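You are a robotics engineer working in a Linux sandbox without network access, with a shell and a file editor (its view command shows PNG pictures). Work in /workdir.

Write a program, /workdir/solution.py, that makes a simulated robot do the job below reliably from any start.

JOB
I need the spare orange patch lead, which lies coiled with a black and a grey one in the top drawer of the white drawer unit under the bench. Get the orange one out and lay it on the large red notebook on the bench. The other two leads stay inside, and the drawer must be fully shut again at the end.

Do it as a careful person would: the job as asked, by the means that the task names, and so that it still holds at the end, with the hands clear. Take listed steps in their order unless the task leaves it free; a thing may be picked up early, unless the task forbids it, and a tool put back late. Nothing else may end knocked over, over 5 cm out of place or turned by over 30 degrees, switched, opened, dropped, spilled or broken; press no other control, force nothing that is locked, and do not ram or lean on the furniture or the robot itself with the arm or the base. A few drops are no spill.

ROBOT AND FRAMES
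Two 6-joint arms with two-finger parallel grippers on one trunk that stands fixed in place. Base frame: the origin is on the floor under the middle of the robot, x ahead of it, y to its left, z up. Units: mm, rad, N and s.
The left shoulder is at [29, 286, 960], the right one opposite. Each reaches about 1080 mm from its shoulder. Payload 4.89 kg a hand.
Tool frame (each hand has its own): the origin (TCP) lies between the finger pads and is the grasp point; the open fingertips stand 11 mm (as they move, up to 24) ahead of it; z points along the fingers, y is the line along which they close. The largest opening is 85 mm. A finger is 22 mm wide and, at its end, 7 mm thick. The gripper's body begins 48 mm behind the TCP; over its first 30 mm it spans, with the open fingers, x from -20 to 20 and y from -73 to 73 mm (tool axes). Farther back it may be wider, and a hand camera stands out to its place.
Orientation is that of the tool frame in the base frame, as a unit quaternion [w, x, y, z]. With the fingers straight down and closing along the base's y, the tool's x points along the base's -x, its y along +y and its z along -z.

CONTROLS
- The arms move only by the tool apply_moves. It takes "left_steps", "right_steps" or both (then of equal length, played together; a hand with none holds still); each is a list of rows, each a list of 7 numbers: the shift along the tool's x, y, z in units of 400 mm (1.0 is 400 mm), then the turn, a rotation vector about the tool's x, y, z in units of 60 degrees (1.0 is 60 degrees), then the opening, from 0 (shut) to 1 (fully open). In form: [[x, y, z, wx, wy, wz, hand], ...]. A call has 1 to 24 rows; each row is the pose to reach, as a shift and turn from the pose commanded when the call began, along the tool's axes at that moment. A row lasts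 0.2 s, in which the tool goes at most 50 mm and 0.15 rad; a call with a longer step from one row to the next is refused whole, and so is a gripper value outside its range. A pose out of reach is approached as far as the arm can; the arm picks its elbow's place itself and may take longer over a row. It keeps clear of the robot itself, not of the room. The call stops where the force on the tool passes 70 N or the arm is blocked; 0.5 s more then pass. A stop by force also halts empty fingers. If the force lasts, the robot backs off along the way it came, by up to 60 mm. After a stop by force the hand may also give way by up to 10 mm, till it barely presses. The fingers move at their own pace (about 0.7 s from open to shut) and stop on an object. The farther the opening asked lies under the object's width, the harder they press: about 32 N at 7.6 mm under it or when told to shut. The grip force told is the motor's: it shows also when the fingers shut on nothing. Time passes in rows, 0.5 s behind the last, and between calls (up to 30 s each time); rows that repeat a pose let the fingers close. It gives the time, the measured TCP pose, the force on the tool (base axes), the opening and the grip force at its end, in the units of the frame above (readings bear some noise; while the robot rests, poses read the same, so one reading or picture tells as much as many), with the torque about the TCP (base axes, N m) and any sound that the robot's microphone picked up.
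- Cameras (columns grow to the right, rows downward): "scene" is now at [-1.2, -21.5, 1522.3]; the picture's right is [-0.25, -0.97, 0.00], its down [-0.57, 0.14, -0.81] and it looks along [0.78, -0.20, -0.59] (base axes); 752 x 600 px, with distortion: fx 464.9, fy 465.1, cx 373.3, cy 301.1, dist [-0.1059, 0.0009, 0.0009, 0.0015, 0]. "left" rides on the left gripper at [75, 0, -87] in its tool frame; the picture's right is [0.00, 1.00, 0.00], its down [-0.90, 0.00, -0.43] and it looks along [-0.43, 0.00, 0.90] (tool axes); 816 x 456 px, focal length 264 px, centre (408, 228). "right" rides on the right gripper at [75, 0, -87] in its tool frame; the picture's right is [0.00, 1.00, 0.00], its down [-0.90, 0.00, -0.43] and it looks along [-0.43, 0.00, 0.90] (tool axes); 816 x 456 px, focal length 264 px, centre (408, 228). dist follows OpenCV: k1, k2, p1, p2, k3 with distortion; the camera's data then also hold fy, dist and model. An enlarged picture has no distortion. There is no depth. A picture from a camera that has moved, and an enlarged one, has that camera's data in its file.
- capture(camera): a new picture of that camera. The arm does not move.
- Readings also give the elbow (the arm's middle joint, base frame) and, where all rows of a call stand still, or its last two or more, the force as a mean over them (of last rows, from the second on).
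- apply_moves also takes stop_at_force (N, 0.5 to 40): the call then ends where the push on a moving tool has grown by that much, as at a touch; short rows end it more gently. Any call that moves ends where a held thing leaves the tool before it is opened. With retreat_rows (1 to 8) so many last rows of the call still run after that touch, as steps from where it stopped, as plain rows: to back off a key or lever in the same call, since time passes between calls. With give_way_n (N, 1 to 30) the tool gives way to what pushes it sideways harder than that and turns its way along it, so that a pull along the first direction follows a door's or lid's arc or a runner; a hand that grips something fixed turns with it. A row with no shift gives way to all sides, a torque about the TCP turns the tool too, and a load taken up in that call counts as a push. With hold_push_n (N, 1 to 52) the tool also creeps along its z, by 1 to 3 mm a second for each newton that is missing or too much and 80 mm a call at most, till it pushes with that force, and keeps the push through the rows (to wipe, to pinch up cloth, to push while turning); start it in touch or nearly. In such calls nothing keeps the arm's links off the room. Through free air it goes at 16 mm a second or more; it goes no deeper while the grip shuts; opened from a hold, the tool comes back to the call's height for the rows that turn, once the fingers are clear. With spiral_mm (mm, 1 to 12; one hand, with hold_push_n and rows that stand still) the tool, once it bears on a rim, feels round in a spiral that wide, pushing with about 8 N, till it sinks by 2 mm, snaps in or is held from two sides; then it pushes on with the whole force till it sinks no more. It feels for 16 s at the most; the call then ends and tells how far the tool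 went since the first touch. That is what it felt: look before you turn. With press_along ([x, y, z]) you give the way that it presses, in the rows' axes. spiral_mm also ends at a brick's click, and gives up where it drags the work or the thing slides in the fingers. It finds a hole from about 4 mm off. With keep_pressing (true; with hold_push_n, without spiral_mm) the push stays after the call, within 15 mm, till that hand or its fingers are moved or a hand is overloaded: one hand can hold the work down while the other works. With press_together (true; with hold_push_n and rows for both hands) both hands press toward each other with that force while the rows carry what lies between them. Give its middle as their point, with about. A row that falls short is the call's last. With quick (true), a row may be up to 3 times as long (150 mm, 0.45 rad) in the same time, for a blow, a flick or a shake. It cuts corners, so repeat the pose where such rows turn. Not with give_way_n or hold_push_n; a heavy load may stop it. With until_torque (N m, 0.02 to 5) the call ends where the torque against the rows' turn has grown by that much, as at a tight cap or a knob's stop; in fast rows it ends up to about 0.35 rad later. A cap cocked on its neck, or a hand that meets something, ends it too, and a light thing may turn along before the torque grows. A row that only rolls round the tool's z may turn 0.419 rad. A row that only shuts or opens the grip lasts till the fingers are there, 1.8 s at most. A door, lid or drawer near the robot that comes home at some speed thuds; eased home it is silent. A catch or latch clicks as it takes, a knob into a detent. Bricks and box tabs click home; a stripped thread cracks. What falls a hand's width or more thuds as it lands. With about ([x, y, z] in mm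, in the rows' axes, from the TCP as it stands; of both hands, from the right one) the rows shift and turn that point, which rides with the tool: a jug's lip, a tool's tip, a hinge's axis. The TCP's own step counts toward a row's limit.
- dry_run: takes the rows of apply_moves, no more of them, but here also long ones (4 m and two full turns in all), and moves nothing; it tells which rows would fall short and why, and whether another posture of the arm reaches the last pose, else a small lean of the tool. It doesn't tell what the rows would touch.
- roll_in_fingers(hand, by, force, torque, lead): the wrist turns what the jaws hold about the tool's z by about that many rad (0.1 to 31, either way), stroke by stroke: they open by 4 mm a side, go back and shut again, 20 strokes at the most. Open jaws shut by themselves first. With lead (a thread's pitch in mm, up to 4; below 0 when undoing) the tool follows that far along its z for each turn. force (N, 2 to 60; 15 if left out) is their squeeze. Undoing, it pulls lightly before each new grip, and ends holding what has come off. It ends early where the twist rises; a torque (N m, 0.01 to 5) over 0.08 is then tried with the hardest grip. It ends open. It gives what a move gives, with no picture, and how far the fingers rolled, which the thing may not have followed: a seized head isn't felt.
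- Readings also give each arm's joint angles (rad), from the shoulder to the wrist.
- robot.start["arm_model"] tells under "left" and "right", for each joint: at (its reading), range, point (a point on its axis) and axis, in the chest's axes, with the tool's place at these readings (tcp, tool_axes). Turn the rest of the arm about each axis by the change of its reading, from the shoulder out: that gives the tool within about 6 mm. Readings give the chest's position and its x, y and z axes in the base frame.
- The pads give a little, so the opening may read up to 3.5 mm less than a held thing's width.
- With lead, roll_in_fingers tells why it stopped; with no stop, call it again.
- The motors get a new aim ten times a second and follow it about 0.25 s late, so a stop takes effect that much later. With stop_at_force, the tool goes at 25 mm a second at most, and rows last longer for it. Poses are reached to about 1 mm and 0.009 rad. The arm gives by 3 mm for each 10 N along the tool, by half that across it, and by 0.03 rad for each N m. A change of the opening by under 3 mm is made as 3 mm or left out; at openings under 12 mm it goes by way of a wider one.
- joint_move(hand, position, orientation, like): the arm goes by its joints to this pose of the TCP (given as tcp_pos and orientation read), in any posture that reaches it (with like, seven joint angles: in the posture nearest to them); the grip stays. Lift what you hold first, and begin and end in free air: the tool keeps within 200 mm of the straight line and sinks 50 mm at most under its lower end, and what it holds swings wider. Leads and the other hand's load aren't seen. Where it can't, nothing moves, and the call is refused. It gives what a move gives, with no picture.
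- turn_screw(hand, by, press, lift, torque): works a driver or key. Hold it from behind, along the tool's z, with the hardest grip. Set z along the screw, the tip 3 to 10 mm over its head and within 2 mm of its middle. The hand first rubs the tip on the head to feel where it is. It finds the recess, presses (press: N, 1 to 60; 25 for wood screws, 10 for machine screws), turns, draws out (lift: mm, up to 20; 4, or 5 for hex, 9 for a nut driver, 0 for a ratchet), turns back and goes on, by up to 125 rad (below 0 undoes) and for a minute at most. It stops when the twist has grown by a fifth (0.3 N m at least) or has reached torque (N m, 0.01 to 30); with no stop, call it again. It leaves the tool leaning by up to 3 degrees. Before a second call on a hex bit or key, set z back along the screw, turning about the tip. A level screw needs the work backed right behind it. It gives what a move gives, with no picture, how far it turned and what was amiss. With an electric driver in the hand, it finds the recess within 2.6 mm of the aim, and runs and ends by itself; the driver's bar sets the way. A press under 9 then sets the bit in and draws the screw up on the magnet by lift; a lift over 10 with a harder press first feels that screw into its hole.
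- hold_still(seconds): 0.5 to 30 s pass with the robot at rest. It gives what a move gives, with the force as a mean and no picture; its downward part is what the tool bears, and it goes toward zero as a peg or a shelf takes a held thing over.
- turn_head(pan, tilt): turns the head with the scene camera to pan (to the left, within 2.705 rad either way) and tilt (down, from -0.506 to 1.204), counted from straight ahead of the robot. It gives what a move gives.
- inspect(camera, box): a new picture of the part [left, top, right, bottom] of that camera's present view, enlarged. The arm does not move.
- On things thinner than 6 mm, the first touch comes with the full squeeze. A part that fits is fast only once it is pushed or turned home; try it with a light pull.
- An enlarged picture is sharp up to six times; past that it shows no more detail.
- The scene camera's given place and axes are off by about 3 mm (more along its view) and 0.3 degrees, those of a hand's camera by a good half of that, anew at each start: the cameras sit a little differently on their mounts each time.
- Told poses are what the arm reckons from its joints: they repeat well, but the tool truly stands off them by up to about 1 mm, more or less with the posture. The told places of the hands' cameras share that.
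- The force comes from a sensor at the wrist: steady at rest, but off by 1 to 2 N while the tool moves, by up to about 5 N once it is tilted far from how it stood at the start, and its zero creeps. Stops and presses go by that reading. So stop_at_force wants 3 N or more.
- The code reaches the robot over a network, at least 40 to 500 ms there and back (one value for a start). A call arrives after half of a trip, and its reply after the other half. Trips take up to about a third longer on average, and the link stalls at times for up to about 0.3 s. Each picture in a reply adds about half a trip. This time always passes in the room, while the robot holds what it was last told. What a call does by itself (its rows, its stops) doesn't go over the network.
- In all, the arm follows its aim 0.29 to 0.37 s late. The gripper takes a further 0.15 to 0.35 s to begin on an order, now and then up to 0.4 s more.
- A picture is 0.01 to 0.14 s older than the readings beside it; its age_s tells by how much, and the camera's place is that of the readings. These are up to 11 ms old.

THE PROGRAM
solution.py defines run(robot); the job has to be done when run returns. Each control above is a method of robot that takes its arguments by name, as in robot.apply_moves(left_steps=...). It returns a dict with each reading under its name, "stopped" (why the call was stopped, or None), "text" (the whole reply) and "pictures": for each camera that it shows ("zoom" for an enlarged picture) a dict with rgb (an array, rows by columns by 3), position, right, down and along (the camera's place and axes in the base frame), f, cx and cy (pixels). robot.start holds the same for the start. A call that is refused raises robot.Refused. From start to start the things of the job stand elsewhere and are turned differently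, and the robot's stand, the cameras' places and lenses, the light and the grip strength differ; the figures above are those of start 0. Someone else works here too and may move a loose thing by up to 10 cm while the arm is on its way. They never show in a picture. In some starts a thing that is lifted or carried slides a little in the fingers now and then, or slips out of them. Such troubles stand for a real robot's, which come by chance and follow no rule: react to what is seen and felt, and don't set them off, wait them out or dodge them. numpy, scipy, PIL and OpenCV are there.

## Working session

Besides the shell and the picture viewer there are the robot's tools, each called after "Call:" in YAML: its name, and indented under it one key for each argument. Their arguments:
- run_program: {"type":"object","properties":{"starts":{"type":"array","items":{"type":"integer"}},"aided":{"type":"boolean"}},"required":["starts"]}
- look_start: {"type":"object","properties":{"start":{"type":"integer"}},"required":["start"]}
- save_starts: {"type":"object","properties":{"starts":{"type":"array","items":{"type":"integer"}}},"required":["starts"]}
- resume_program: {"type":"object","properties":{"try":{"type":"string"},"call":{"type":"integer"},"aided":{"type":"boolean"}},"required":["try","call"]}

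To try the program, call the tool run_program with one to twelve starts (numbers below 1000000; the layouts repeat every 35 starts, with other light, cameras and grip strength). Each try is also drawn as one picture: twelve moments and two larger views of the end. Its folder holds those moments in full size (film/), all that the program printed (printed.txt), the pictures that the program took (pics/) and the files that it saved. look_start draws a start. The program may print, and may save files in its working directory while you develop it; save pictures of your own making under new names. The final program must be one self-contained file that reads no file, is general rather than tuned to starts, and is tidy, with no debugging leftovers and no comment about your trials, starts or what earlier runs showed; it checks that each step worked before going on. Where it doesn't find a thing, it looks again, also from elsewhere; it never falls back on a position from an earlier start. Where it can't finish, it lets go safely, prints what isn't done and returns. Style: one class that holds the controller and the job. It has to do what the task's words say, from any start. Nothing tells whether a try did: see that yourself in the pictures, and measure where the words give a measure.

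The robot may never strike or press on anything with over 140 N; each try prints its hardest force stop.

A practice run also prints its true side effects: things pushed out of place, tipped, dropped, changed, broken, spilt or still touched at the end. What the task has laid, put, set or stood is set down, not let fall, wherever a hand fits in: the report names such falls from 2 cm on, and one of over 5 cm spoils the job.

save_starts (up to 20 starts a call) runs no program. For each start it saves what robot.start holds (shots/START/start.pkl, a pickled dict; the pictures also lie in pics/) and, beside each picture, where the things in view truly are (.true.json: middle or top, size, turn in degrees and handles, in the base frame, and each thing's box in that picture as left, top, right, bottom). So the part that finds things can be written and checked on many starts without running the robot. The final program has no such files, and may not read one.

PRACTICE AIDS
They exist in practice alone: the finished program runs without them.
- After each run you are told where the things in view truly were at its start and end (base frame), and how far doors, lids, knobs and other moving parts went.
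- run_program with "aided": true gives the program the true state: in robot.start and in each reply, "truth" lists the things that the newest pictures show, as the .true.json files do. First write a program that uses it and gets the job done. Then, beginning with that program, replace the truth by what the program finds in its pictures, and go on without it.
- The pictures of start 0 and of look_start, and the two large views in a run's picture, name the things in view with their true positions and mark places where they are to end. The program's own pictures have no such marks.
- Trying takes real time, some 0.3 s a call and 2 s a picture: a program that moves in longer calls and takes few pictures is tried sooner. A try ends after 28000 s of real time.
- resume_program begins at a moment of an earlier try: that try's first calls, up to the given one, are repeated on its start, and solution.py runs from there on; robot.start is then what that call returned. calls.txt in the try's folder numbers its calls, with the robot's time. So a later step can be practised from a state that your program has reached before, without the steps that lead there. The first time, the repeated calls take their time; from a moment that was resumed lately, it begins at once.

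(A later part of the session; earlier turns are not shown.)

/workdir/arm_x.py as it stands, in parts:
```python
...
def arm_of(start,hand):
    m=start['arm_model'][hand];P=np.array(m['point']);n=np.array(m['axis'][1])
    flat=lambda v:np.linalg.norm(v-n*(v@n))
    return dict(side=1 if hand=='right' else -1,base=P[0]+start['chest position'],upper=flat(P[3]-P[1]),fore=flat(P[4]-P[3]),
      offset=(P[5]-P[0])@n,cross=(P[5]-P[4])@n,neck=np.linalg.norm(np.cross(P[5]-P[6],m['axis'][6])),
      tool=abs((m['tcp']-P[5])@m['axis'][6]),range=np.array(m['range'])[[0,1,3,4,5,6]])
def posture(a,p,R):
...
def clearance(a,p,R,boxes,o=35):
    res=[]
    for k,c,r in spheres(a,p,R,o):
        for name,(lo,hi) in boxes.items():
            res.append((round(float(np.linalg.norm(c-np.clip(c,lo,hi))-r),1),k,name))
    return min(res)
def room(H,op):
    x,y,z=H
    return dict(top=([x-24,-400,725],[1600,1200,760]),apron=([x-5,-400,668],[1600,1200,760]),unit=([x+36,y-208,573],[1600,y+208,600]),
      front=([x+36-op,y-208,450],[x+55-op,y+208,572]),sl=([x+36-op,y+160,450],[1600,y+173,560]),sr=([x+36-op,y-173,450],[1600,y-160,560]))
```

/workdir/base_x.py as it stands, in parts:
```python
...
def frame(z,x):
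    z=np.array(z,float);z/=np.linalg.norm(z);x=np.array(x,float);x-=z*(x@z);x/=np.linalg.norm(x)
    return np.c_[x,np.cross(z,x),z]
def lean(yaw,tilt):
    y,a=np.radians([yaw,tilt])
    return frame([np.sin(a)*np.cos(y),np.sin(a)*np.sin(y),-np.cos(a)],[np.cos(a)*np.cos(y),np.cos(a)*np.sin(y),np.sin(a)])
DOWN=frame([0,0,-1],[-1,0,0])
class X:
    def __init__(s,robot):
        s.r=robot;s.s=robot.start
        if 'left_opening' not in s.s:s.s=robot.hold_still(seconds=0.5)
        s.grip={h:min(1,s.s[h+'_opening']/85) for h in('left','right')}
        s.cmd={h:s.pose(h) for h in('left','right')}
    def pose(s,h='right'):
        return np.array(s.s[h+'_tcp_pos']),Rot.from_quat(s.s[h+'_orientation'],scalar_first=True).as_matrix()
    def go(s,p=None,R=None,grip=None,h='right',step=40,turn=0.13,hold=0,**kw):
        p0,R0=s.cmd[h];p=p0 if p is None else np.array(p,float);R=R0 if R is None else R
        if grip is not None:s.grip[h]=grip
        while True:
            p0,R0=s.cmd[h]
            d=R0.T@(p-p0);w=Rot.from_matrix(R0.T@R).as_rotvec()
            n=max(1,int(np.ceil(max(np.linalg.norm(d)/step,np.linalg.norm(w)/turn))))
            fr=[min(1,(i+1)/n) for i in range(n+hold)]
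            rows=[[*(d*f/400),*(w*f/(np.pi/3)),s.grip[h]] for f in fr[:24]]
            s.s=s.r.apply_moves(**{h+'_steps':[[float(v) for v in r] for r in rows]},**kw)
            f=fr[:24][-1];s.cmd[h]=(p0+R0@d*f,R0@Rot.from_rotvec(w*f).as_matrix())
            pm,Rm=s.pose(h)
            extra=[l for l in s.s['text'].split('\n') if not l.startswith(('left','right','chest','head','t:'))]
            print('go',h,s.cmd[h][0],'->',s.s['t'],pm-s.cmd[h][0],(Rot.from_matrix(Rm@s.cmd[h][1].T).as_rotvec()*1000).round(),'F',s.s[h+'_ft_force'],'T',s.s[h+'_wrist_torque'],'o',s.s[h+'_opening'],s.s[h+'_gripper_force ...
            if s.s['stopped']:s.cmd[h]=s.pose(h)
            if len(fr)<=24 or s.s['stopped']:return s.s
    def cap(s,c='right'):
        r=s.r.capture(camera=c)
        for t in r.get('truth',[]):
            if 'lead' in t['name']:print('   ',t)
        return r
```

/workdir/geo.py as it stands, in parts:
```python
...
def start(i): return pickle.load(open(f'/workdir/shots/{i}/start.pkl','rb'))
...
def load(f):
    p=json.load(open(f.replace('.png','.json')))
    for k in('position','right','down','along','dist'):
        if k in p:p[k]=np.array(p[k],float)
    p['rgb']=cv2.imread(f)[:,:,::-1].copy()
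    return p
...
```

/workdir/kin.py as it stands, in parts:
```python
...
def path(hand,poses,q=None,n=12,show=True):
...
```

View /workdir/tmp/a.jpg

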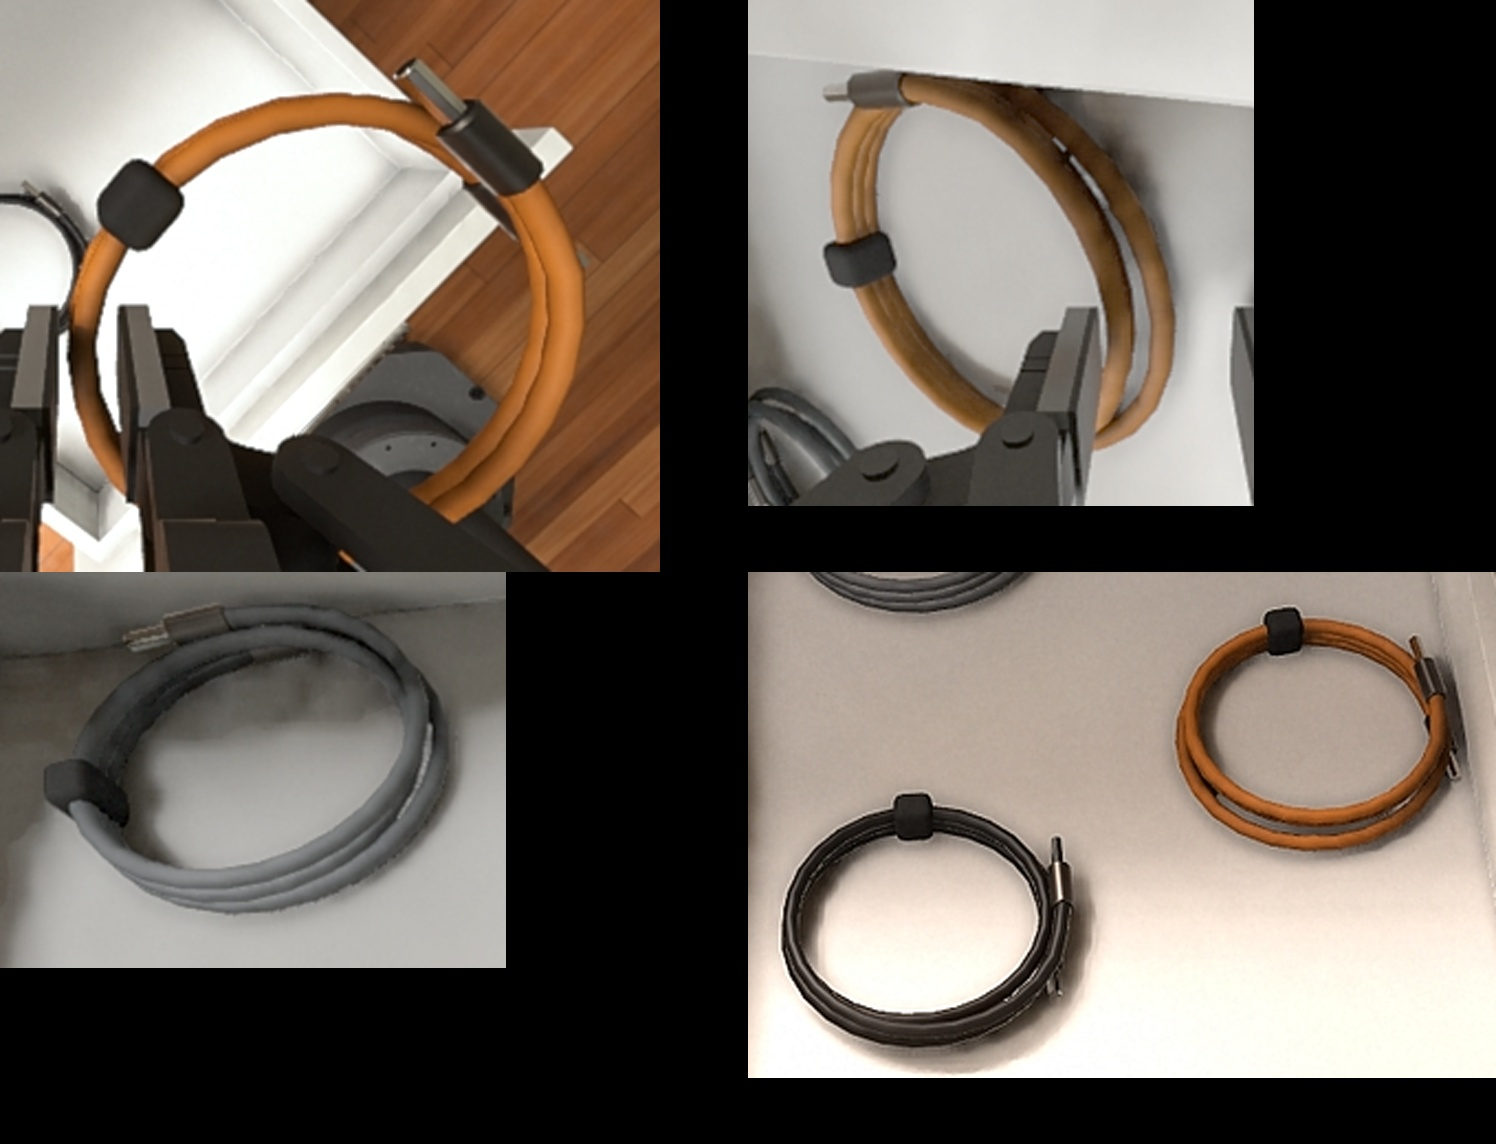

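```bash
cd /workdir; sed -i "s/^            print('go',h/            if s.loud or extra and 'changed by' not in str(extra):print('go',h/; s/^class X:/class X:\n    loud=False/" base_x.py; cat base_x.py arm_x.py > solution.py; cat >> solution.py <<'E'
def run(robot):
    x=X(robot)
    A=arm_of(pickle.load(open('/workdir/shots/0/start.pkl','rb')),'right') if 'arm_model' not in robot.start else arm_of(robot.start,'right')
    B=room([865,-70,516],400)
    C=np.array([782,-171,499.])
    def go(p=None,R=None,**k):
        c=clearance(A,np.array(x.cmd['right'][0] if p is None else p,float),x.cmd['right'][1] if R is None else R,B)
        assert c[0]>5,c
        return x.go(p,R,**k)
    def ring():
        r=robot.capture(camera='right')
        return [t for t in r['truth'] if 'lead' in t['name'] and t['size'][:2]==[119,118]][0]
    go([600,-150,720],frame([.3,0,-1],[0,1,0]))
    t=dict(yaw=-82)
    for i in range(13):
        yaw,tilt=90,0
        R=lean(yaw,tilt);a=np.radians(tilt)
        G=C-52*R[:,1];G[2]=490+23*np.cos(a)+11*np.sin(a);G[:2]-=R[:2,2]*14
        go(G+[0,0,35],R,grip=.4,hold=2)
        go(G-[0,0,8],R,step=2,stop_at_force=4)
        zt=x.pose()[0][2];x.cmd['right']=(x.cmd['right'][0],R)
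        go(x.cmd['right'][0]+[0,0,1.5],hold=1)
        go(grip=0,hold=3);o1=x.s['right_opening'];F=x.s['right_ft_force']
        go(x.cmd['right'][0]+[0,0,50],step=10,hold=3);o2=x.s['right_opening']
        R2=lean(yaw-28,tilt);G2=np.array([650,-140,G[2]])-52*R2[:,1]
        go(G2+[0,0,40],R2,step=20)
        r=robot.hold_still(seconds=8);o3=r['right_opening']
        t1=ring()
        print(i,'angle on ring',(yaw+90-t['yaw'])%360,'touch',zt,'F',F,'o',o1,o2,o3,'F',r['right_ft_force'],t1['centre'],t1['tilt'],t1['yaw'],t1['foot_top_z'])
        if o3>3:go(G2-[0,0,8],step=2,stop_at_force=4)
        go(grip=.4,hold=2)
        go(G2+[0,0,50],R2)
        t=ring();C=np.array(t['centre'])
E
```

```text
(no output)
```

Call:
resume_program:
  try: "002_start0"
  call: 26
  aided: true

```text
start 0: the program ran to its end; ended at 458 s after 157 calls; force stops 0; side effects: drawers drawer3 was changed; picture: runs/005_start0/film.png
truly, at the start (base frame, mm): notebook middle [959.0, -189.0, 766.0], turned 128.0 degrees; top pedestal drawer middle [1106.0, -70.0, 503.0], slid to 0.0 (shut 0.0, open 455.0)
truly, at the end (base frame, mm): coiled patch lead middle [647.0, -141.0, 499.0], turned -88.0 degrees; notebook middle [959.0, -189.0, 766.0], turned 128.0 degrees; top pedestal drawer middle [706.0, -70.0, 503.0], slid to 399.7 (shut 0.0, open 455.0); coiled patch lead middle [697.0, -2.0, 499.0], turned -90.0 degrees; coiled patch lead middle [927.0, -11.0, 499.0], turned 10.0 degrees
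truly, parts that move: top pedestal drawer slides from 0 (shut) to 455 (open) mm: 0 at the start, 0 to 400.1 on the way, 399.7 at the end; middle pedestal drawer slides from 0 (shut) to 455 (open) mm: 0 at the start, 0 to 0 on the way, 0 at the end
0 angle on ring 262 touch 513.9 F [0.3, 0.3, 0.5] o 22.0 22.0 20.9 F [0.6, -0.1, -0.4] [648.0, -140.0, 537.0] 0 -115.0 [528.0, 546.0]
1 angle on ring 295.0 touch 513.9 F [0.0, 0.0, 0.5] o 21.6 21.6 21.6 F [0.3, -0.4, -0.4] [647.0, -139.0, 537.0] 0 -143.0 [528.0, 546.0]
2 angle on ring 323.0 touch 513.9 F [0.3, 0.0, 0.5] o 22.3 22.3 22.3 F [-0.1, -0.1, -0.6] [651.0, -137.0, 537.0] 0 -168.0 [528.0, 547.0]
3 angle on ring 348.0 touch 513.7 F [1.2, 0.1, 0.8] o 19.1 19.1 19.1 F [0.3, -0.1, -0.6] [651.0, -137.0, 537.0] 0 167.0 [528.0, 547.0]
4 angle on ring 13.0 touch 513.9 F [0.5, 0.1, 0.7] o 16.9 16.9 16.9 F [0.6, 0.0, -0.2] [652.0, -137.0, 537.0] 0 143.0 [527.0, 546.0]
5 angle on ring 37.0 touch 513.7 F [0.5, 0.3, 0.5] o 19.1 18.7 18.7 F [0.4, -0.2, -0.2] [653.0, -141.0, 536.0] 1 117.0 [526.0, 547.0]
6 angle on ring 63.0 touch 513.8 F [0.3, 0.7, 0.6] o 10.8 10.8 10.8 F [0.5, -0.3, -0.3] [654.0, -138.0, 537.0] 0 92.0 [528.0, 547.0]
7 angle on ring 88.0 touch 514.1 F [0.5, 0.8, -0.1] o 10.1 9.7 9.7 F [0.1, 0.1, -0.5] [651.0, -144.0, 531.0] 1 62.0 [521.0, 541.0]
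8 angle on ring 118.0 touch 514.2 F [0.7, 0.7, 0.1] o 10.8 10.8 10.8 F [0.2, 0.3, -0.9] [650.0, -144.0, 537.0] 0 32.0 [527.0, 546.0]
9 angle on ring 148.0 touch 514.1 F [0.3, 0.6, 0.1] o 13.3 13.3 13.3 F [0.1, -0.1, -0.9] [650.0, -143.0, 536.0] 0 2.0 [527.0, 546.0]
10 angle on ring 178.0 touch 514.0 F [-0.2, 0.7, -0.2] o 15.5 15.8 15.8 F [0.2, 0.1, -0.7] [648.0, -143.0, 533.0] 3 -28.0 [521.0, 545.0]
11 angle on ring 208.0 touch 514.0 F [0.4, 1.4, 0.4] o 18.0 18.0 18.0 F [0.0, -0.3, -0.6] [648.0, -141.0, 537.0] 0 -58.0 [527.0, 546.0]
12 angle on ring 238.0 touch 514.0 F [-0.5, 0.0, 1.2] o 19.4 19.4 19.1 F [0.2, -0.3, -0.7] [646.0, -141.0, 537.0] 0 -88.0 [527.0, 546.0]
```

```bash
cd /workdir; sed -i 's/yaw,tilt=90,0/yaw,tilt=90,28/; s/+\[0,0,1.5\]/+[0,0,0.8]/' solution.py
```

```text
(no output)
```

Call:
resume_program:
  try: "002_start0"
  call: 26
  aided: true

```text
start 0: the program crashed; ended at 49 s after 2 calls; force stops 0; side effects: drawers drawer3 was changed; picture: runs/006_start0/film.png
truly, at the start (base frame, mm): notebook middle [959.0, -189.0, 766.0], turned 128.0 degrees; top pedestal drawer middle [1106.0, -70.0, 503.0], slid to 0.0 (shut 0.0, open 455.0)
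truly, at the end (base frame, mm): coiled patch lead middle [782.0, -171.0, 499.0], turned -82.0 degrees; notebook middle [959.0, -189.0, 766.0], turned 128.0 degrees; top pedestal drawer middle [706.0, -70.0, 503.0], slid to 400.0 (shut 0.0, open 455.0); coiled patch lead middle [696.0, -2.0, 499.0], turned -90.0 degrees; coiled patch lead middle [927.0, -11.0, 499.0], turned 10.0 degrees; middle pedestal drawer middle [1102.0, -70.0, 348.0], slid to 0.0 (shut 0.0, open 455.0)
truly, parts that move: top pedestal drawer slides from 0 (shut) to 455 (open) mm: 0 at the start, 0 to 400 on the way, 400 at the end; middle pedestal drawer slides from 0 (shut) to 455 (open) mm: 0 at the start, 0 to 0 on the way, 0 at the end
Traceback (most recent call last):
  File "solution.py", line 98, in run
    go(G-[0,0,8],R,step=2,stop_at_force=4)
    ~~^^^^^^^^^^^^^^^^^^^^^^^^^^^^^^^^^^^^
  File "solution.py", line 86, in go
    assert c[0]>5,c
           ^^^^^^
AssertionError: (-19.2, 'tool', 'sr')
```

```bash
cd /workdir; sed -i 's/yaw,tilt=90,28/yaw,tilt=-90,28/; s/-52\*R/+52*R/g; s/yaw-28/yaw+28/; s/yaw+90-t/yaw-90-t/; s/frame(\[.3,0,-1\],\[0,1,0\])/frame([.3,0,-1],[0,-1,0])/' solution.py
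```

```text
(no output)
```

Call:
resume_program:
  try: "002_start0"
  call: 26
  aided: true

```text
start 0: the program ran to its end; ended at 460 s after 157 calls; force stops 0; side effects: drawers drawer3 was changed; picture: runs/007_start0/film.png
truly, at the start (base frame, mm): notebook middle [959.0, -189.0, 766.0], turned 128.0 degrees; top pedestal drawer middle [1106.0, -70.0, 503.0], slid to 0.0 (shut 0.0, open 455.0)
truly, at the end (base frame, mm): coiled patch lead middle [649.0, -147.0, 499.0], turned -94.0 degrees; notebook middle [959.0, -189.0, 766.0], turned 128.0 degrees; top pedestal drawer middle [706.0, -70.0, 503.0], slid to 399.6 (shut 0.0, open 455.0); coiled patch lead middle [697.0, -2.0, 499.0], turned -90.0 degrees; coiled patch lead middle [927.0, -11.0, 499.0], turned 10.0 degrees
truly, parts that move: top pedestal drawer slides from 0 (shut) to 455 (open) mm: 0 at the start, 0 to 400.2 on the way, 399.6 at the end; middle pedestal drawer slides from 0 (shut) to 455 (open) mm: 0 at the start, 0 to 0 on the way, 0 at the end
0 angle on ring 262 touch 516.3 F [1.1, 0.3, 0.3] o 22.7 22.7 22.7 F [1.2, 0.4, -1.2] [650.0, -148.0, 537.0] 0 -55.0 [528.0, 547.0]
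1 angle on ring 235.0 touch 516.2 F [2.0, 0.4, -0.1] o 20.5 20.5 20.5 F [0.7, 0.6, -0.8] [651.0, -150.0, 537.0] 0 -29.0 [528.0, 547.0]
2 angle on ring 209.0 touch 516.2 F [1.0, 0.4, -0.4] o 19.4 19.1 19.1 F [0.8, 0.6, -1.0] [652.0, -150.0, 537.0] 1 -4.0 [527.0, 547.0]
3 angle on ring 184.0 touch 516.2 F [1.2, 0.4, -0.3] o 18.7 17.6 17.6 F [0.9, 0.9, -1.1] [656.0, -152.0, 536.0] 3 21.0 [524.0, 548.0]
4 angle on ring 160.0 touch 516.2 F [0.8, 0.2, -0.2] o 17.3 17.3 17.3 F [1.3, 0.5, -0.9] [655.0, -152.0, 537.0] 0 43.0 [528.0, 547.0]
5 angle on ring 137.0 touch 516.0 F [0.5, 0.7, -0.5] o 15.1 15.1 15.1 F [0.9, 0.9, -0.8] [655.0, -150.0, 538.0] 1 67.0 [528.0, 549.0]
6 angle on ring 113.0 touch 516.3 F [0.9, 0.4, -0.5] o 13.0 13.0 13.0 F [1.0, 1.0, -1.2] [655.0, -148.0, 538.0] 1 93.0 [528.0, 548.0]
7 angle on ring 87.0 touch 516.1 F [0.6, 0.9, -0.5] o 10.8 10.8 10.8 F [0.9, 0.8, -1.2] [654.0, -146.0, 539.0] 1 119.0 [529.0, 548.0]
8 angle on ring 61.0 touch 516.2 F [0.6, 0.6, -0.6] o 11.2 10.8 10.8 F [0.9, 1.2, -1.2] [654.0, -145.0, 535.0] 0 149.0 [526.0, 545.0]
9 angle on ring 31.0 touch 516.3 F [0.7, 0.5, -0.9] o 18.4 18.4 18.4 F [0.6, 1.0, -1.4] [654.0, -142.0, 538.0] 0 178.0 [528.0, 547.0]
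10 angle on ring 2.0 touch 516.3 F [1.6, 0.0, 0.2] o 15.5 15.5 15.5 F [0.9, 1.1, -1.5] [651.0, -145.0, 538.0] 1 -152.0 [528.0, 548.0]
11 angle on ring 332.0 touch 516.3 F [1.6, 0.3, -0.4] o 22.7 22.7 22.7 F [0.5, 0.9, -1.7] [652.0, -145.0, 538.0] 1 -123.0 [528.0, 549.0]
12 angle on ring 303.0 touch 516.5 F [2.7, -0.5, 1.1] o 20.5 20.5 20.5 F [0.6, 0.9, -1.6] [649.0, -146.0, 537.0] 0 -94.0 [527.0, 546.0]
```

```bash
cd /workdir; cat base_x.py arm_x.py > solution.py; cat >> solution.py <<'E'
def run(robot):
    x=X(robot);A=arm_of(robot.start,'right')
    x.go([450,480,1000],h='left')
    a=np.radians(40);R=frame([np.cos(a),0,-np.sin(a)],[0,-1,0])
    x.go([620,-70,600],R)
    p0,R0=x.cmd['right']
    first=True
    for y in(-20,-120):
      for z in (516,600):
        for el in(20,30,40,50,65):
            a=np.radians(el);R=frame([np.cos(a),0,-np.sin(a)],[0,-1,0])
            w=Rot.from_matrix(R0.T@R).as_rotvec()/(np.pi/3)
            xs=np.arange(560,200,-15)
            rows=[[*map(float,R0.T@([X_,y,z]-p0)/400),*map(float,w),0.5] for X_ in xs]
            r=robot.dry_run(right_steps=rows)
            if first:print(r);first=False
            print(y,z,el,r['text'][:230].replace('\n',' '))
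E
python3 -c "
from kin import *
P='runs/002_start0/pics/'
r=load(P+'037_right.png');s=load(P+'033_scene.png')
cv2.imwrite('tmp/a.jpg',np.hstack([cv2.resize((255*(r['rgb'][:,:,::-1]/255.)**.6).astype('uint8'),(1074,600)),s['rgb'][:,:,::-1]]))"
```

```text
(no output)
```

Call:
run_program:
  starts: [0]
  aided: true

```text
start 0: the program ran to its end; ended at 10 s after 22 calls; force stops 0; side effects: none; picture: runs/008_start0/film.png
truly, at the start (base frame, mm): notebook middle [959.0, -189.0, 766.0], turned 128.0 degrees; top pedestal drawer middle [1106.0, -70.0, 503.0], slid to 0.0 (shut 0.0, open 455.0)
truly, at the end (base frame, mm): notebook middle [959.0, -189.0, 766.0], turned 128.0 degrees; top pedestal drawer middle [1106.0, -70.0, 503.0], slid to 0.0 (shut 0.0, open 455.0)
truly, parts that move: top pedestal drawer slides from 0 (shut) to 455 (open) mm: 0 at the start, 0 to 0 on the way, 0 at the end
0, 21, 22, 23, 24 (row 10: the arm would meet the robot's body; short by 7.0 mm and 0.0 rad; no clear posture reaches the last pose from here)
-20 600 65 right hand would fall short: row 13, 14, 15, 16, 17, 18, 19, 20, 21, 22, 23, 24 (row 13: the arm would meet the robot's body; short by 14.0 mm and 0.0 rad; no clear posture reaches the last pose from here; it does with the tool tu
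-120 516 20 right hand would fall short: row 19, 20, 21, 22, 23, 24 (row 19: the arm would meet the robot's body; short by 13.0 mm and 0.0 rad; no clear posture reaches the last pose from here)
-120 516 30 right hand would fall short: row 20, 21, 22, 23, 24 (row 20: the arm would meet the robot's body; short by 9.0 mm and 0.0 rad; no clear posture reaches the last pose from here)
-120 516 40 right hand would fall short: row 20, 21, 22, 23, 24 (row 20: the arm would meet the robot's body; short by 7.0 mm and 0.0 rad; no clear posture reaches the last pose from here)
-120 516 50 right hand would fall short: row 15, 16, 17, 18, 19, 20, 21, 22, 23, 24 (row 15: the arm would meet the robot's body; short by 18.0 mm and 0.0 rad; no clear posture reaches the last pose from here)
-120 516 65 right hand would fall short: row 15, 16, 17, 18, 19, 20, 21, 22, 23, 24 (row 15: the arm would meet the robot's body; short by 8.0 mm and 0.0 rad; no clear posture reaches the last pose from here)
-120 600 20 right hand would fall short: row 18, 19, 20, 21, 22, 23, 24 (row 18: the arm would meet the robot's body; short by 4.0 mm and 0.0 rad; no clear posture reaches the last pose from here)
-120 600 30 right hand would fall short: row 10, 11, 12, 13, 14, 15, 16, 17, 18, 19, 20, 21, 22, 23, 24 (row 10: the arm would meet the robot's body; short by 6.0 mm and 0.0 rad; no clear posture reaches the last pose from here)
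-120 600 40 right hand would fall short: row 11, 12, 13, 14, 15, 16, 17, 18, 19, 20, 21, 22, 23, 24 (row 11: the arm would meet the robot's body; short by 6.0 mm and 0.0 rad; no clear posture reaches the last pose from here)
-120 600 50 right hand would fall short: row 10, 11, 12, 13, 14, 15, 16, 17, 18, 19, 20, 21, 22, 23, 24 (row 10: the arm would meet the robot's body; short by 11.0 mm and 0.0 rad; no clear posture reaches the last pose from here)
-120 600 65 right hand would fall short: row 12, 13, 14, 15, 16, 17, 18, 19, 20, 21, 22, 23, 24 (row 12: the arm would meet the robot's body; short by 11.0 mm and 0.0 rad; no clear posture reaches the last pose from here; it does with the too
```

```bash
cd /workdir; D=$(ls -d runs/* | tail -1); head -c 1500 $D/printed.txt; echo; tail -n +2 $D/printed.txt | cut -c1-160
```

```text
{'stopped': None, 'text': "right hand would fall short: row 14, 15, 16, 17, 18, 19, 20, 21, 22, 23, 24 (row 14: the arm would meet the robot's body; short by 13.0 mm and 0.0 rad; no clear posture reaches the last pose from here)", 'right hand would fall short': "row 14, 15, 16, 17, 18, 19, 20, 21, 22, 23, 24 (row 14: the arm would meet the robot's body; short by 13.0 mm and 0.0 rad; no clear posture reaches the last pose from here)", 'truth': [{'name': 'notebook', 'centre': [959.0, -189.0, 766.0], 'size': [155.0, 210.0, 13.0], 'yaw': 128.0, 'tilt': 0, 'foot_top_z': [760.0, 773.0]}, {'name': 'top pedestal drawer', 'centre': [1106.0, -70.0, 503.0], 'handles': [[865.0, -70.0, 516.0]], 'moves': 'slides', 'axis': [-1.0, 0.0, 0.0], 'now': 0.0, 'shut_open': [0.0, 455.0]}], 'pictures': {}}
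-20 516 20 right hand would fall short: row 14, 15, 16, 17, 18, 19, 20, 21, 22, 23, 24 (row 14: the arm would meet the robot's body; short by 13.0 mm and 0.0 rad; no clear posture reaches the last pose from here)
-20 516 30 right hand would fall short: row 15, 16, 17, 18, 19, 20, 21, 22, 23, 24 (row 15: the arm would meet the robot's body; short by 10.0 mm and 0.0 rad; no clear posture reaches the last pose from here)
-20 516 40 right hand would fall short: row 17, 18, 19, 20, 21, 22, 23, 24 (row 17: the arm would meet the robot's body; short by 15.0 mm and 0.0 rad; no clear posture reaches the last pose from here)
-20 516 50 right hand would fall short: row 15, 16, 17, 18, 19, 20, 21, 22, 23, 24 (
-20 516 20 right hand would fall short: row 14, 15, 16, 17, 18, 19, 20, 21, 22, 23, 24 (row 14: the arm would meet the robot's body; short by 13.0 mm and 0.0 ra
-20 516 30 right hand would fall short: row 15, 16, 17, 18, 19, 20, 21, 22, 23, 24 (row 15: the arm would meet the robot's body; short by 10.0 mm and 0.0 rad; n
-20 516 40 right hand would fall short: row 17, 18, 19, 20, 21, 22, 23, 24 (row 17: the arm would meet the robot's body; short by 15.0 mm and 0.0 rad; no clear 
-20 516 50 right hand would fall short: row 15, 16, 17, 18, 19, 20, 21, 22, 23, 24 (row 15: the arm would meet the robot's body; short by 18.0 mm and 0.0 rad; n
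-20 516 65 right hand would fall short: row 15, 16, 17, 18, 19, 20, 21, 22, 23, 24 (row 15: the arm would meet the robot's body; short by 8.0 mm and 0.0 rad; no
-20 600 20 right hand would fall short: row 14, 15, 16, 17, 18, 19, 20, 21, 22, 23, 24 (row 14: the arm would meet the robot's body; short by 13.0 mm and 0.0 ra
-20 600 30 right hand would fall short: row 10, 11, 12, 13, 14, 15, 16, 17, 18, 19, 20, 21, 22, 23, 24 (row 10: the arm would meet the robot's body; short by 6.
-20 600 40 right hand would fall short: row 11, 12, 13, 14, 15, 16, 17, 18, 19, 20, 21, 22, 23, 24 (row 11: the arm would meet the robot's body; short by 6.0 mm
-20 600 50 right hand would fall short: row 10, 11, 12, 13, 14, 15, 16, 17, 18, 19, 20, 21, 22, 23, 24 (row 10: the arm would meet the robot's body; short by 7.
-20 600 65 right hand would fall short: row 13, 14, 15, 16, 17, 18, 19, 20, 21, 22, 23, 24 (row 13: the arm would meet the robot's body; short by 14.0 mm and 0.
-120 516 20 right hand would fall short: row 19, 20, 21, 22, 23, 24 (row 19: the arm would meet the robot's body; short by 13.0 mm and 0.0 rad; no clear posture
-120 516 30 right hand would fall short: row 20, 21, 22, 23, 24 (row 20: the arm would meet the robot's body; short by 9.0 mm and 0.0 rad; no clear posture reac
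-120 516 40 right hand would fall short: row 20, 21, 22, 23, 24 (row 20: the arm would meet the robot's body; short by 7.0 mm and 0.0 rad; no clear posture reac
-120 516 50 right hand would fall short: row 15, 16, 17, 18, 19, 20, 21, 22, 23, 24 (row 15: the arm would meet the robot's body; short by 18.0 mm and 0.0 rad; 
-120 516 65 right hand would fall short: row 15, 16, 17, 18, 19, 20, 21, 22, 23, 24 (row 15: the arm would meet the robot's body; short by 8.0 mm and 0.0 rad; n
-120 600 20 right hand would fall short: row 18, 19, 20, 21, 22, 23, 24 (row 18: the arm would meet the robot's body; short by 4.0 mm and 0.0 rad; no clear post
-120 600 30 right hand would fall short: row 10, 11, 12, 13, 14, 15, 16, 17, 18, 19, 20, 21, 22, 23, 24 (row 10: the arm would meet the robot's body; short by 6
-120 600 40 right hand would fall short: row 11, 12, 13, 14, 15, 16, 17, 18, 19, 20, 21, 22, 23, 24 (row 11: the arm would meet the robot's body; short by 6.0 m
-120 600 50 right hand would fall short: row 10, 11, 12, 13, 14, 15, 16, 17, 18, 19, 20, 21, 22, 23, 24 (row 10: the arm would meet the robot's body; short by 1
-120 600 65 right hand would fall short: row 12, 13, 14, 15, 16, 17, 18, 19, 20, 21, 22, 23, 24 (row 12: the arm would meet the robot's body; short by 11.0 mm a
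```

```bash
cd /workdir; cat > tmp/t.py <<'E'
import sys,re;sys.path.insert(0,'/workdir')
exec(open('base_x.py').read());exec(open('arm_x.py').read())
import kin
a=arm_of(kin.S,'right')
for l in open('runs/008_start0/printed.txt').read().split('\n')[1:]:
    m=re.match(r'(-?\d+) (\d+) (\d+) .*\(row (\d+):.*short by ([\d.]+)',l)
    if not m:continue
    y,z,el,row,sh=map(float,m.groups());x=560-15*(row-1)+sh
    e=np.radians(el);R=frame([np.cos(e),0,-np.sin(e)],[0,-1,0]);p=np.array([x,y,z])
    q,elb,w1,w2,wc,n,u=posture(a,p,R)
    print(y,z,el,x,w1.round(),w2.round(),wc.round(),clearance(a,p,R,dict(beam=([-100,-560,690],[170,560,797]),col=([-70,-70,0],[70,70,797]))))
E
python3 tmp/t.py
```

```text
-20.0 516.0 20.0 378.0 [ 228. -135.  517.] [121. -68. 517.] [151. -20. 599.] (-3.7, 'w2', 'col')
-20.0 516.0 30.0 360.0 [ 219. -150.  570.] [111. -83. 570.] [150. -20. 637.] (-5.4, 'w2', 'col')
-20.0 516.0 40.0 335.0 [ 213. -159.  619.] [105. -92. 619.] [150. -20. 672.] (-39.4, 'tool', 'beam')
-20.0 516.0 50.0 368.0 [ 255. -169.  655.] [157. -89. 655.] [212. -20. 701.] (-27.2, 'w2', 'beam')
-20.0 516.0 65.0 358.0 [ 282. -176.  705.] [190. -89. 705.] [256. -20. 735.] (-44.3, 'w2', 'beam')
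-20.0 600.0 20.0 378.0 [ 228. -135.  601.] [121. -68. 601.] [151. -20. 683.] (-44.6, 'tool', 'beam')
-20.0 600.0 30.0 431.0 [ 276. -153.  647.] [178. -71. 647.] [221. -20. 721.] (-14.5, 'w2', 'beam')
-20.0 600.0 40.0 416.0 [ 275. -163.  694.] [179. -79. 694.] [231. -20. 756.] (-39.1, 'w1', 'beam')
-20.0 600.0 50.0 432.0 [ 304. -171.  734.] [215. -80. 734.] [276. -20. 785.] (-18.1, 'w2', 'beam')
-20.0 600.0 65.0 394.0 [ 309. -177.  787.] [223. -85. 787.] [292. -20. 819.] (-12.7, 'w2', 'beam')
-120.0 516.0 20.0 303.0 [ 157. -234.  518.] [  46. -172.  518.] [  76. -120.  599.] (-8.2, 'fore', 'beam')
-120.0 516.0 30.0 284.0 [ 148. -249.  572.] [  37. -187.  572.] [  74. -120.  637.] (-26.2, 'fore', 'beam')
-120.0 516.0 40.0 282.0 [ 157. -260.  617.] [  51. -190.  617.] [  97. -120.  672.] (-39.4, 'tool', 'beam')
-120.0 516.0 50.0 368.0 [ 229. -271.  647.] [ 148. -174.  647.] [ 212. -120.  701.] (-28.9, 'w2', 'beam')
-120.0 516.0 65.0 358.0 [ 252. -278.  700.] [ 179. -173.  700.] [ 256. -120.  735.] (-48.0, 'w2', 'beam')
-120.0 600.0 20.0 309.0 [ 161. -235.  601.] [  52. -170.  601.] [  82. -120.  683.] (-44.6, 'tool', 'beam')
-120.0 600.0 30.0 431.0 [ 254. -256.  641.] [ 175. -157.  641.] [ 221. -120.  721.] (-15.9, 'w2', 'beam')
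-120.0 600.0 40.0 416.0 [ 250. -265.  687.] [ 173. -164.  687.] [ 231. -120.  756.] (-43.7, 'w1', 'beam')
-120.0 600.0 50.0 436.0 [ 280. -271.  728.] [ 212. -164.  728.] [ 280. -120.  785.] (-23.5, 'w2', 'beam')
-120.0 600.0 65.0 406.0 [ 289. -276.  782.] [ 224. -167.  782.] [ 304. -120.  819.] (-14.1, 'w2', 'beam')
```

View /workdir/tmp/a.jpg

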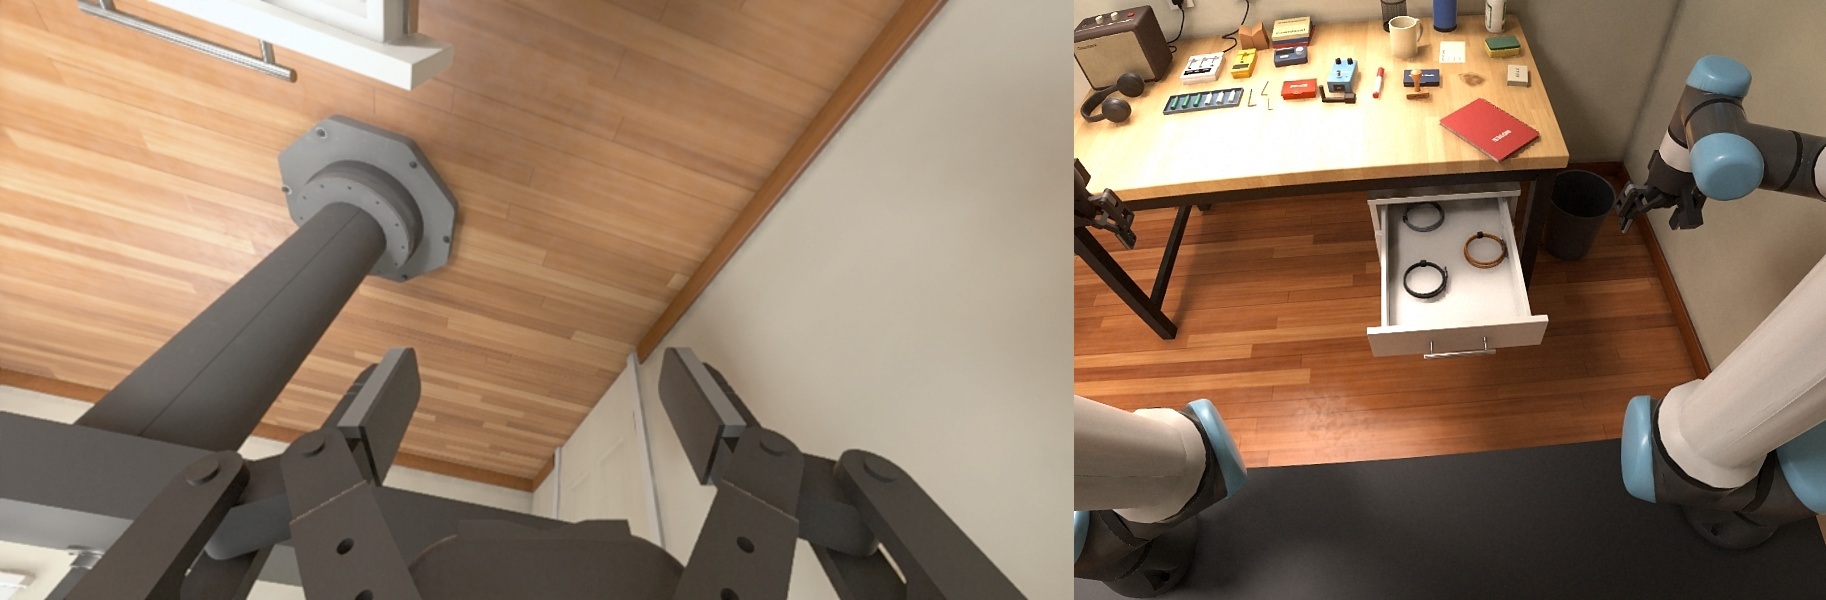

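```bash
cd /workdir; mkdir -p src; cat > src/head.py <<'E'
"""Takes the orange patch lead out of the top drawer and lays it on the red notebook.

Lengths are in mm. A pose is a point and a matrix whose columns are the tool's axes.
"""
import cv2
import numpy as np
from scipy import ndimage
from scipy.optimize import least_squares
from scipy.spatial.transform import Rotation

UP = np.array([0.0, 0.0, 1.0])
HANDS = ("right", "left")

# The robot.
FULL_GAP = 85.0
FINGERTIP = 23.5
FINGER_WIDTH = 22.0
HAND_CAMERA = np.array([75.0, 0.0, -87.0])
TRUNK = [((-150, -570, 725), (160, 570, 800)), ((-65, -65, 0), (65, 65, 1600))]
LOOKOUT = {"right": np.array([560.0, -430.0, 960.0]), "left": np.array([560.0, 430.0, 960.0])}


def unit(vector):
    return vector / np.linalg.norm(vector, axis=-1, keepdims=True)


def dot(first, second):
    return np.sum(first * second, axis=-1)


def turn(vector):
    return Rotation.from_rotvec(vector).as_matrix()


def turn_vector(matrix):
    return Rotation.from_matrix(matrix).as_rotvec()


def frame(z_axis, x_hint):
    """Axes with this z, and with x as near to the hint as it can be."""
    z_axis = unit(z_axis)
    x_axis = unit(x_hint - z_axis * (x_hint @ z_axis))
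    return np.column_stack([x_axis, np.cross(z_axis, x_axis), z_axis])


class LeadJob:
E
cat > src/motion.py <<'E'
    # ------------------------------------------------------------------ arm model

    def measure_arm(self, hand):
        model = self.state["arm_model"][hand]
        joints, axes = np.array(model["point"]), np.array(model["axis"])
        return {
            "side": 1 if hand == "right" else -1,
            "shoulder": joints[0] + self.state["chest position"],
            "upper": np.linalg.norm(np.cross(joints[3] - joints[1], axes[1])),
            "fore": np.linalg.norm(np.cross(joints[4] - joints[3], axes[1])),
            "offset": (joints[5] - joints[0]) @ axes[1],
            "crank": (joints[5] - joints[4]) @ axes[1],
            "neck": np.linalg.norm(np.cross(joints[6] - joints[5], axes[6])),
            "tool": abs((model["tcp"] - joints[5]) @ axes[6]),
            "range": np.delete(model["range"], 2, axis=0),
        }

    def posture(self, hand, points, frames):
        """Joint angles and the corners of the arm, from the elbow to the wrist, for each pose."""
        arm = self.arms[hand]
        side, upper, fore = arm["side"], arm["upper"], arm["fore"]
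        tool_x, tool_z = frames[:, :, 0], frames[:, :, 2]
        wrist = points - arm["tool"] * tool_z
        x, y, _ = (wrist - arm["shoulder"]).T
        heading = np.arctan2(y, x) - np.arcsin(np.clip(arm["offset"] / np.hypot(x, y), -1, 1))
        outward = np.column_stack([np.cos(heading), np.sin(heading), 0 * heading])
        across = np.cross(UP, outward)
        neck = unit(np.cross(tool_z, across))
        crank = wrist - arm["neck"] * neck
        cuff = crank - arm["crank"] * across
        out, up = dot(cuff - arm["shoulder"], outward), (cuff - arm["shoulder"])[:, 2]
        bend = np.arccos(np.clip((out**2 + up**2 - upper**2 - fore**2) / (2 * upper * fore), -1, 1))
        dip = np.arctan2(out, up) - np.arctan2(fore * np.sin(bend), upper + fore * np.cos(bend))
        angles = np.column_stack([
            side * heading, dip, bend,
            dip + bend + np.arctan2(neck[:, 2], dot(neck, outward)),
            np.arccos(side * dot(across, tool_z)),
            side * np.arctan2(-dot(np.cross(neck, tool_x), tool_z), -dot(neck, tool_x))])
        elbow = arm["shoulder"] + upper * (np.sin(dip)[:, None] * outward + np.outer(np.cos(dip), UP))
        return angles, (elbow, cuff, crank, wrist)

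    def clearance(self, hand, points, frames):
        """Room left between arm and furniture at each pose; minus infinity if it is out of reach."""
        points, frames = np.reshape(points, (-1, 3)), np.reshape(frames, (-1, 3, 3))
        angles, (elbow, cuff, crank, wrist) = self.posture(hand, points, frames)
        tool_z = frames[:, :, 2]
        links = [(elbow, cuff, 9), (cuff + 20 * unit(cuff - crank), crank, 5),
                 (crank + 25 * unit(crank - wrist), wrist, 5),
                 (wrist - 20 * tool_z, points - 90 * tool_z, 7)]
        centres = [centre for start, end, count in links for centre in np.linspace(start, end, count)]
        radii = [48.0] * len(centres)
        hand_parts = [((80, 0, -98), 30), ((0, 40, -60), 18), ((0, -40, -60), 18),
                      ((0, 32, -28), 8), ((0, -32, -28), 8), ((0, 22, 0), 0), ((0, -22, 0), 0)]
        for place, radius in hand_parts + [(place, 0) for place in self.load[hand]]:
            centres.append(points + frames @ np.asarray(place, float))
            radii.append(radius)
        centres, radii = np.stack(centres, axis=1), np.array(radii)
        room = np.full(len(points), np.inf)
        for places, boxes, margin in ((centres, TRUNK, 0), (centres @ self.axes, self.furniture(), 12)):
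            for low, high in boxes:
                distance = np.linalg.norm(places - np.clip(places, low, high), axis=2)
                room = np.minimum(room, (distance - radii).min(axis=1) - margin)
        low, high = self.arms[hand]["range"].T
        reached = np.all((angles > low + 0.03) & (angles < high - 0.03), axis=1) & (angles[:, 2] > 0.25)
        return np.where(reached, room, -np.inf)

    # ------------------------------------------------------------------ motion

    def line(self, hand, start, end, step):
        """Poses, one a row, along a straight line, rolled the way round that the wrist allows."""
        swing = turn_vector(start[1].T @ end[1])

        def sample(count):
            parts = np.linspace(0, 1, count + 1)[:, None]
            points, frames = start[0] + parts * (end[0] - start[0]), start[1] @ turn(parts * swing)
            roll = self.posture(hand, points, frames)[0][:, 5]
            if np.abs(np.unwrap(roll)).max() > np.pi:
                extra = np.linspace(roll[0], roll[-1], count + 1) - roll
                frames = frames @ turn(np.outer(self.arms[hand]["side"] * extra, UP))
            return points, frames

        _, frames = sample(30)
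        turning = 30 * np.linalg.norm(turn_vector(frames[:-1].mT @ frames[1:]), axis=1).max()
        count = max(np.linalg.norm(end[0] - start[0]) / step, turning / 0.14, 1)
        return list(zip(*sample(int(np.ceil(count)))))[1:]

    def route(self, hand, start, end, step):
        """Poses on a clear way between two poses, round the bench's edge if need be, or None."""
        ways = [[]]
        if self.bench is not None:
            ways += [[self.backed(end, back)] for back in (110, 170)]
            ways += [[self.backed(start, back), self.backed(start, back, self.bench["top"] + rise),
                      self.backed(end, back, self.bench["top"] + rise), self.backed(end, back)]
                     for rise in (65, 120, 200) for back in (130, 180, 240)]
        at_ends = self.clearance(hand, *zip(start, end))
        least = min(0.0, at_ends[0] - 2) if np.isfinite(at_ends[0]) else 0.0
        wanted = max(least, min(8.0, at_ends.min() - 2))
        best = None
        for way in ways:
            stops = [start, *way, end]
            poses = [pose for leg in zip(stops, stops[1:]) for pose in self.line(hand, *leg, step)]
            room = self.clearance(hand, *zip(*poses)).min()
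            if room >= wanted:
                return poses
            if room >= least:
                best, least = poses, room
        return best

    def backed(self, pose, back, height=0.0):
        """The pose drawn out from under the bench's edge and raised to at least this height."""
        ahead, left, up = pose[0] @ self.axes
        if up < self.bench["top"]:
            retreat = max(0.0, ahead - (self.bench["edge"] - back))
            ahead, up = ahead - retreat, up + 0.3 * retreat
        return self.axes @ (ahead, left, max(up, height)), pose[1]

    def pose(self, hand):
        orientation = Rotation.from_quat(self.state[f"{hand}_orientation"], scalar_first=True)
        return np.array(self.state[f"{hand}_tcp_pos"]), orientation.as_matrix()

    def force(self, hand):
        return np.array(self.state[f"{hand}_ft_force"])

    def opening(self, hand):
        return self.state[f"{hand}_opening"]

    def play(self, hand, poses, **options):
        """Takes the hand through the poses; returns why it was stopped, or None."""
        for first in range(0, len(poses), 24):
            batch = poses[first:first + 24]
            origin, axes = self.aim[hand]
            rows = [np.r_[(point - origin) @ axes / 400, turn_vector(axes.T @ to) / (np.pi / 3),
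                          self.gap[hand] / FULL_GAP].tolist() for point, to in batch]
            self.state = self.robot.apply_moves(**{f"{hand}_steps": rows}, **options)
            reached, stopped = self.pose(hand), self.state["stopped"]
            point, to = batch[-1]
            if stopped and "as much as was asked" in stopped:
                way = unit(point - origin)
                self.aim[hand] = (origin + way * ((reached[0] - origin) @ way), to)
            else:
                self.aim[hand] = reached if stopped else (point, to)
            if stopped:
                return stopped
        return None

    def shift(self, hand, offset, step=20.0, **options):
        point, axes = self.aim[hand]
        return self.play(hand, self.line(hand, (point, axes), (point + offset, axes), step), **options)

    def travel(self, hand, point, axes, step=45.0):
        start = self.aim[hand]
        if np.linalg.norm(point - start[0]) < 0.2 and np.allclose(axes, start[1], atol=0.002):
            return
        poses = self.route(hand, start, (point, axes), step)
        if poses is None:
            raise RuntimeError(f"the {hand} arm has no clear way")
        stopped = self.play(hand, poses + poses[-1:])
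        if stopped:
            raise RuntimeError(stopped)

    def set_gap(self, hand, gap):
        self.gap[hand] = gap
        self.play(hand, [self.aim[hand]] * 2)

    def watch(self, hand, target):
        """Parks the hand beside the work, with the target in view beside the fingers."""
        sight = unit(target - LOOKOUT[hand])
        self.gap[hand] = FULL_GAP if self.aim[hand][0][2] > LOOKOUT[hand][2] - 50 else self.gap[hand]
        self.travel(hand, LOOKOUT[hand], frame(sight - 0.12 * UP, -UP))

E
cat > src/collect.py <<'E'
    def __init__(self, robot):
        self.robot = robot
        self.state = robot.start
        self.arms = {hand: self.measure_arm(hand) for hand in HANDS}
        self.aim = {hand: self.pose(hand) for hand in HANDS}
        self.gap = {hand: FULL_GAP for hand in HANDS}
        self.load = {hand: [] for hand in HANDS}
        self.axes = np.eye(3)
        self.bench = None
        self.op = 0

    def furniture(self):
        if self.bench is None: return []
        x,y,z=self.H;op=self.op
        return [([x-24,-1000,725],[1600,1200,760]),([x-5,-1000,668],[1600,1200,760]),([x+36,y-208,573],[1600,y+208,600]),
          ([x+36-op,y-208,450],[x+55-op,y+208,572]),([x+36-op,y+160,450],[1600,y+173,560]),([x+36-op,y-173,450],[1600,y-160,560])]

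    def zoom(self,cam,p,P,half):
        c=(np.array(P,float)-p['position'])@np.array([p['right'],p['down'],p['along']]).T
        u,v=p['cx']+p['f']*c[0]/c[2],p['cy']+p['f']*c[1]/c[2];r=p['f']*half/c[2]
        h,w=p['rgb'].shape[:2]
        return self.robot.inspect(camera=cam,box=[int(max(0,u-r)),int(max(0,v-r*.8)),int(min(w,u+r)),int(min(h,v+r*.8))])

def run(robot):
    np.set_printoptions(suppress=True,precision=1)
    j=LeadJob(robot);T={t['name']:t for t in robot.start['truth']}
    H=np.array(T['top pedestal drawer']['handles'][0]);N=np.array(T['notebook']['centre'])
    cap=lambda c:robot.capture(camera=c)['pictures'][c]
    def rep(n,s=None):print(n,j.state['t'],j.pose('right')[0],j.pose('right')[0]-j.aim['right'][0],j.force('right'),j.opening('right'),s and s[:70],[l for l in j.state['text'].split('\n') if not l.startswith(('left','right','chest','head','t:','stopped'))])
    for h in HANDS:j.watch(h,np.array([900,0,700.]))
    robot.turn_head(pan=0.0,tilt=0.9)
    s=cap('scene');j.zoom('scene',s,H-[0,0,60],360);j.zoom('scene',s,N,200)
    for h in HANDS:j.zoom(h,cap(h),N,200)
    j.H=H;j.bench=dict(top=760,edge=H[0]-24)
    el=lambda a:frame(np.array([np.cos(np.radians(a)),0,-np.sin(np.radians(a))]),np.array([0,-1.,0]))
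    j.travel('right',H+[-230,45,70],el(25));cap('right');rep('v1')
    R=el(40)
    j.travel('right',H-R[:,2]*130+[0,40,0],R);cap('right');rep('v2')
    j.travel('right',H-R[:,2]*70,R);cap('right')
    j.gap['right']=36;j.travel('right',H-R[:,2]*40,R)
    rep('in',j.shift('right',R[:,2]*40,5,stop_at_force=8))
    j.set_gap('right',0);rep('grip')
    d=min(470,H[0]-440)
    rep('pull',j.shift('right',np.array([-40,0,0]),5,stop_at_force=30))
    rep('pull',j.shift('right',np.array([80-d,0,0]),18))
    rep('pull',j.shift('right',np.array([-40,0,0]),4,stop_at_force=12))
    j.op=H[0]-j.pose('right')[0][0]
    j.set_gap('right',36);j.shift('right',-R[:,2]*45)
    try:
        j.travel('right',j.aim['right'][0]+[40,0,100],el(50))
        D=H+[-j.op/2+50,0,-20]
        for h in HANDS:j.watch(h,D)
    except RuntimeError as e: print(e);return
    s=cap('scene');j.zoom('scene',s,D,330)
    for h in HANDS:j.zoom(h,cap(h),D,330)
    j.travel('right',H+[-190,30,170],el(65))
    r=robot.capture(camera='right')
    for t in r['truth']:
        if 'lead' in t['name']:print('LEAD',np.array(t['centre'])-H+[j.op,0,0],t['size'],t['yaw'])
E
cat src/head.py src/motion.py src/collect.py > solution.py
```

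```text
(no output)
```

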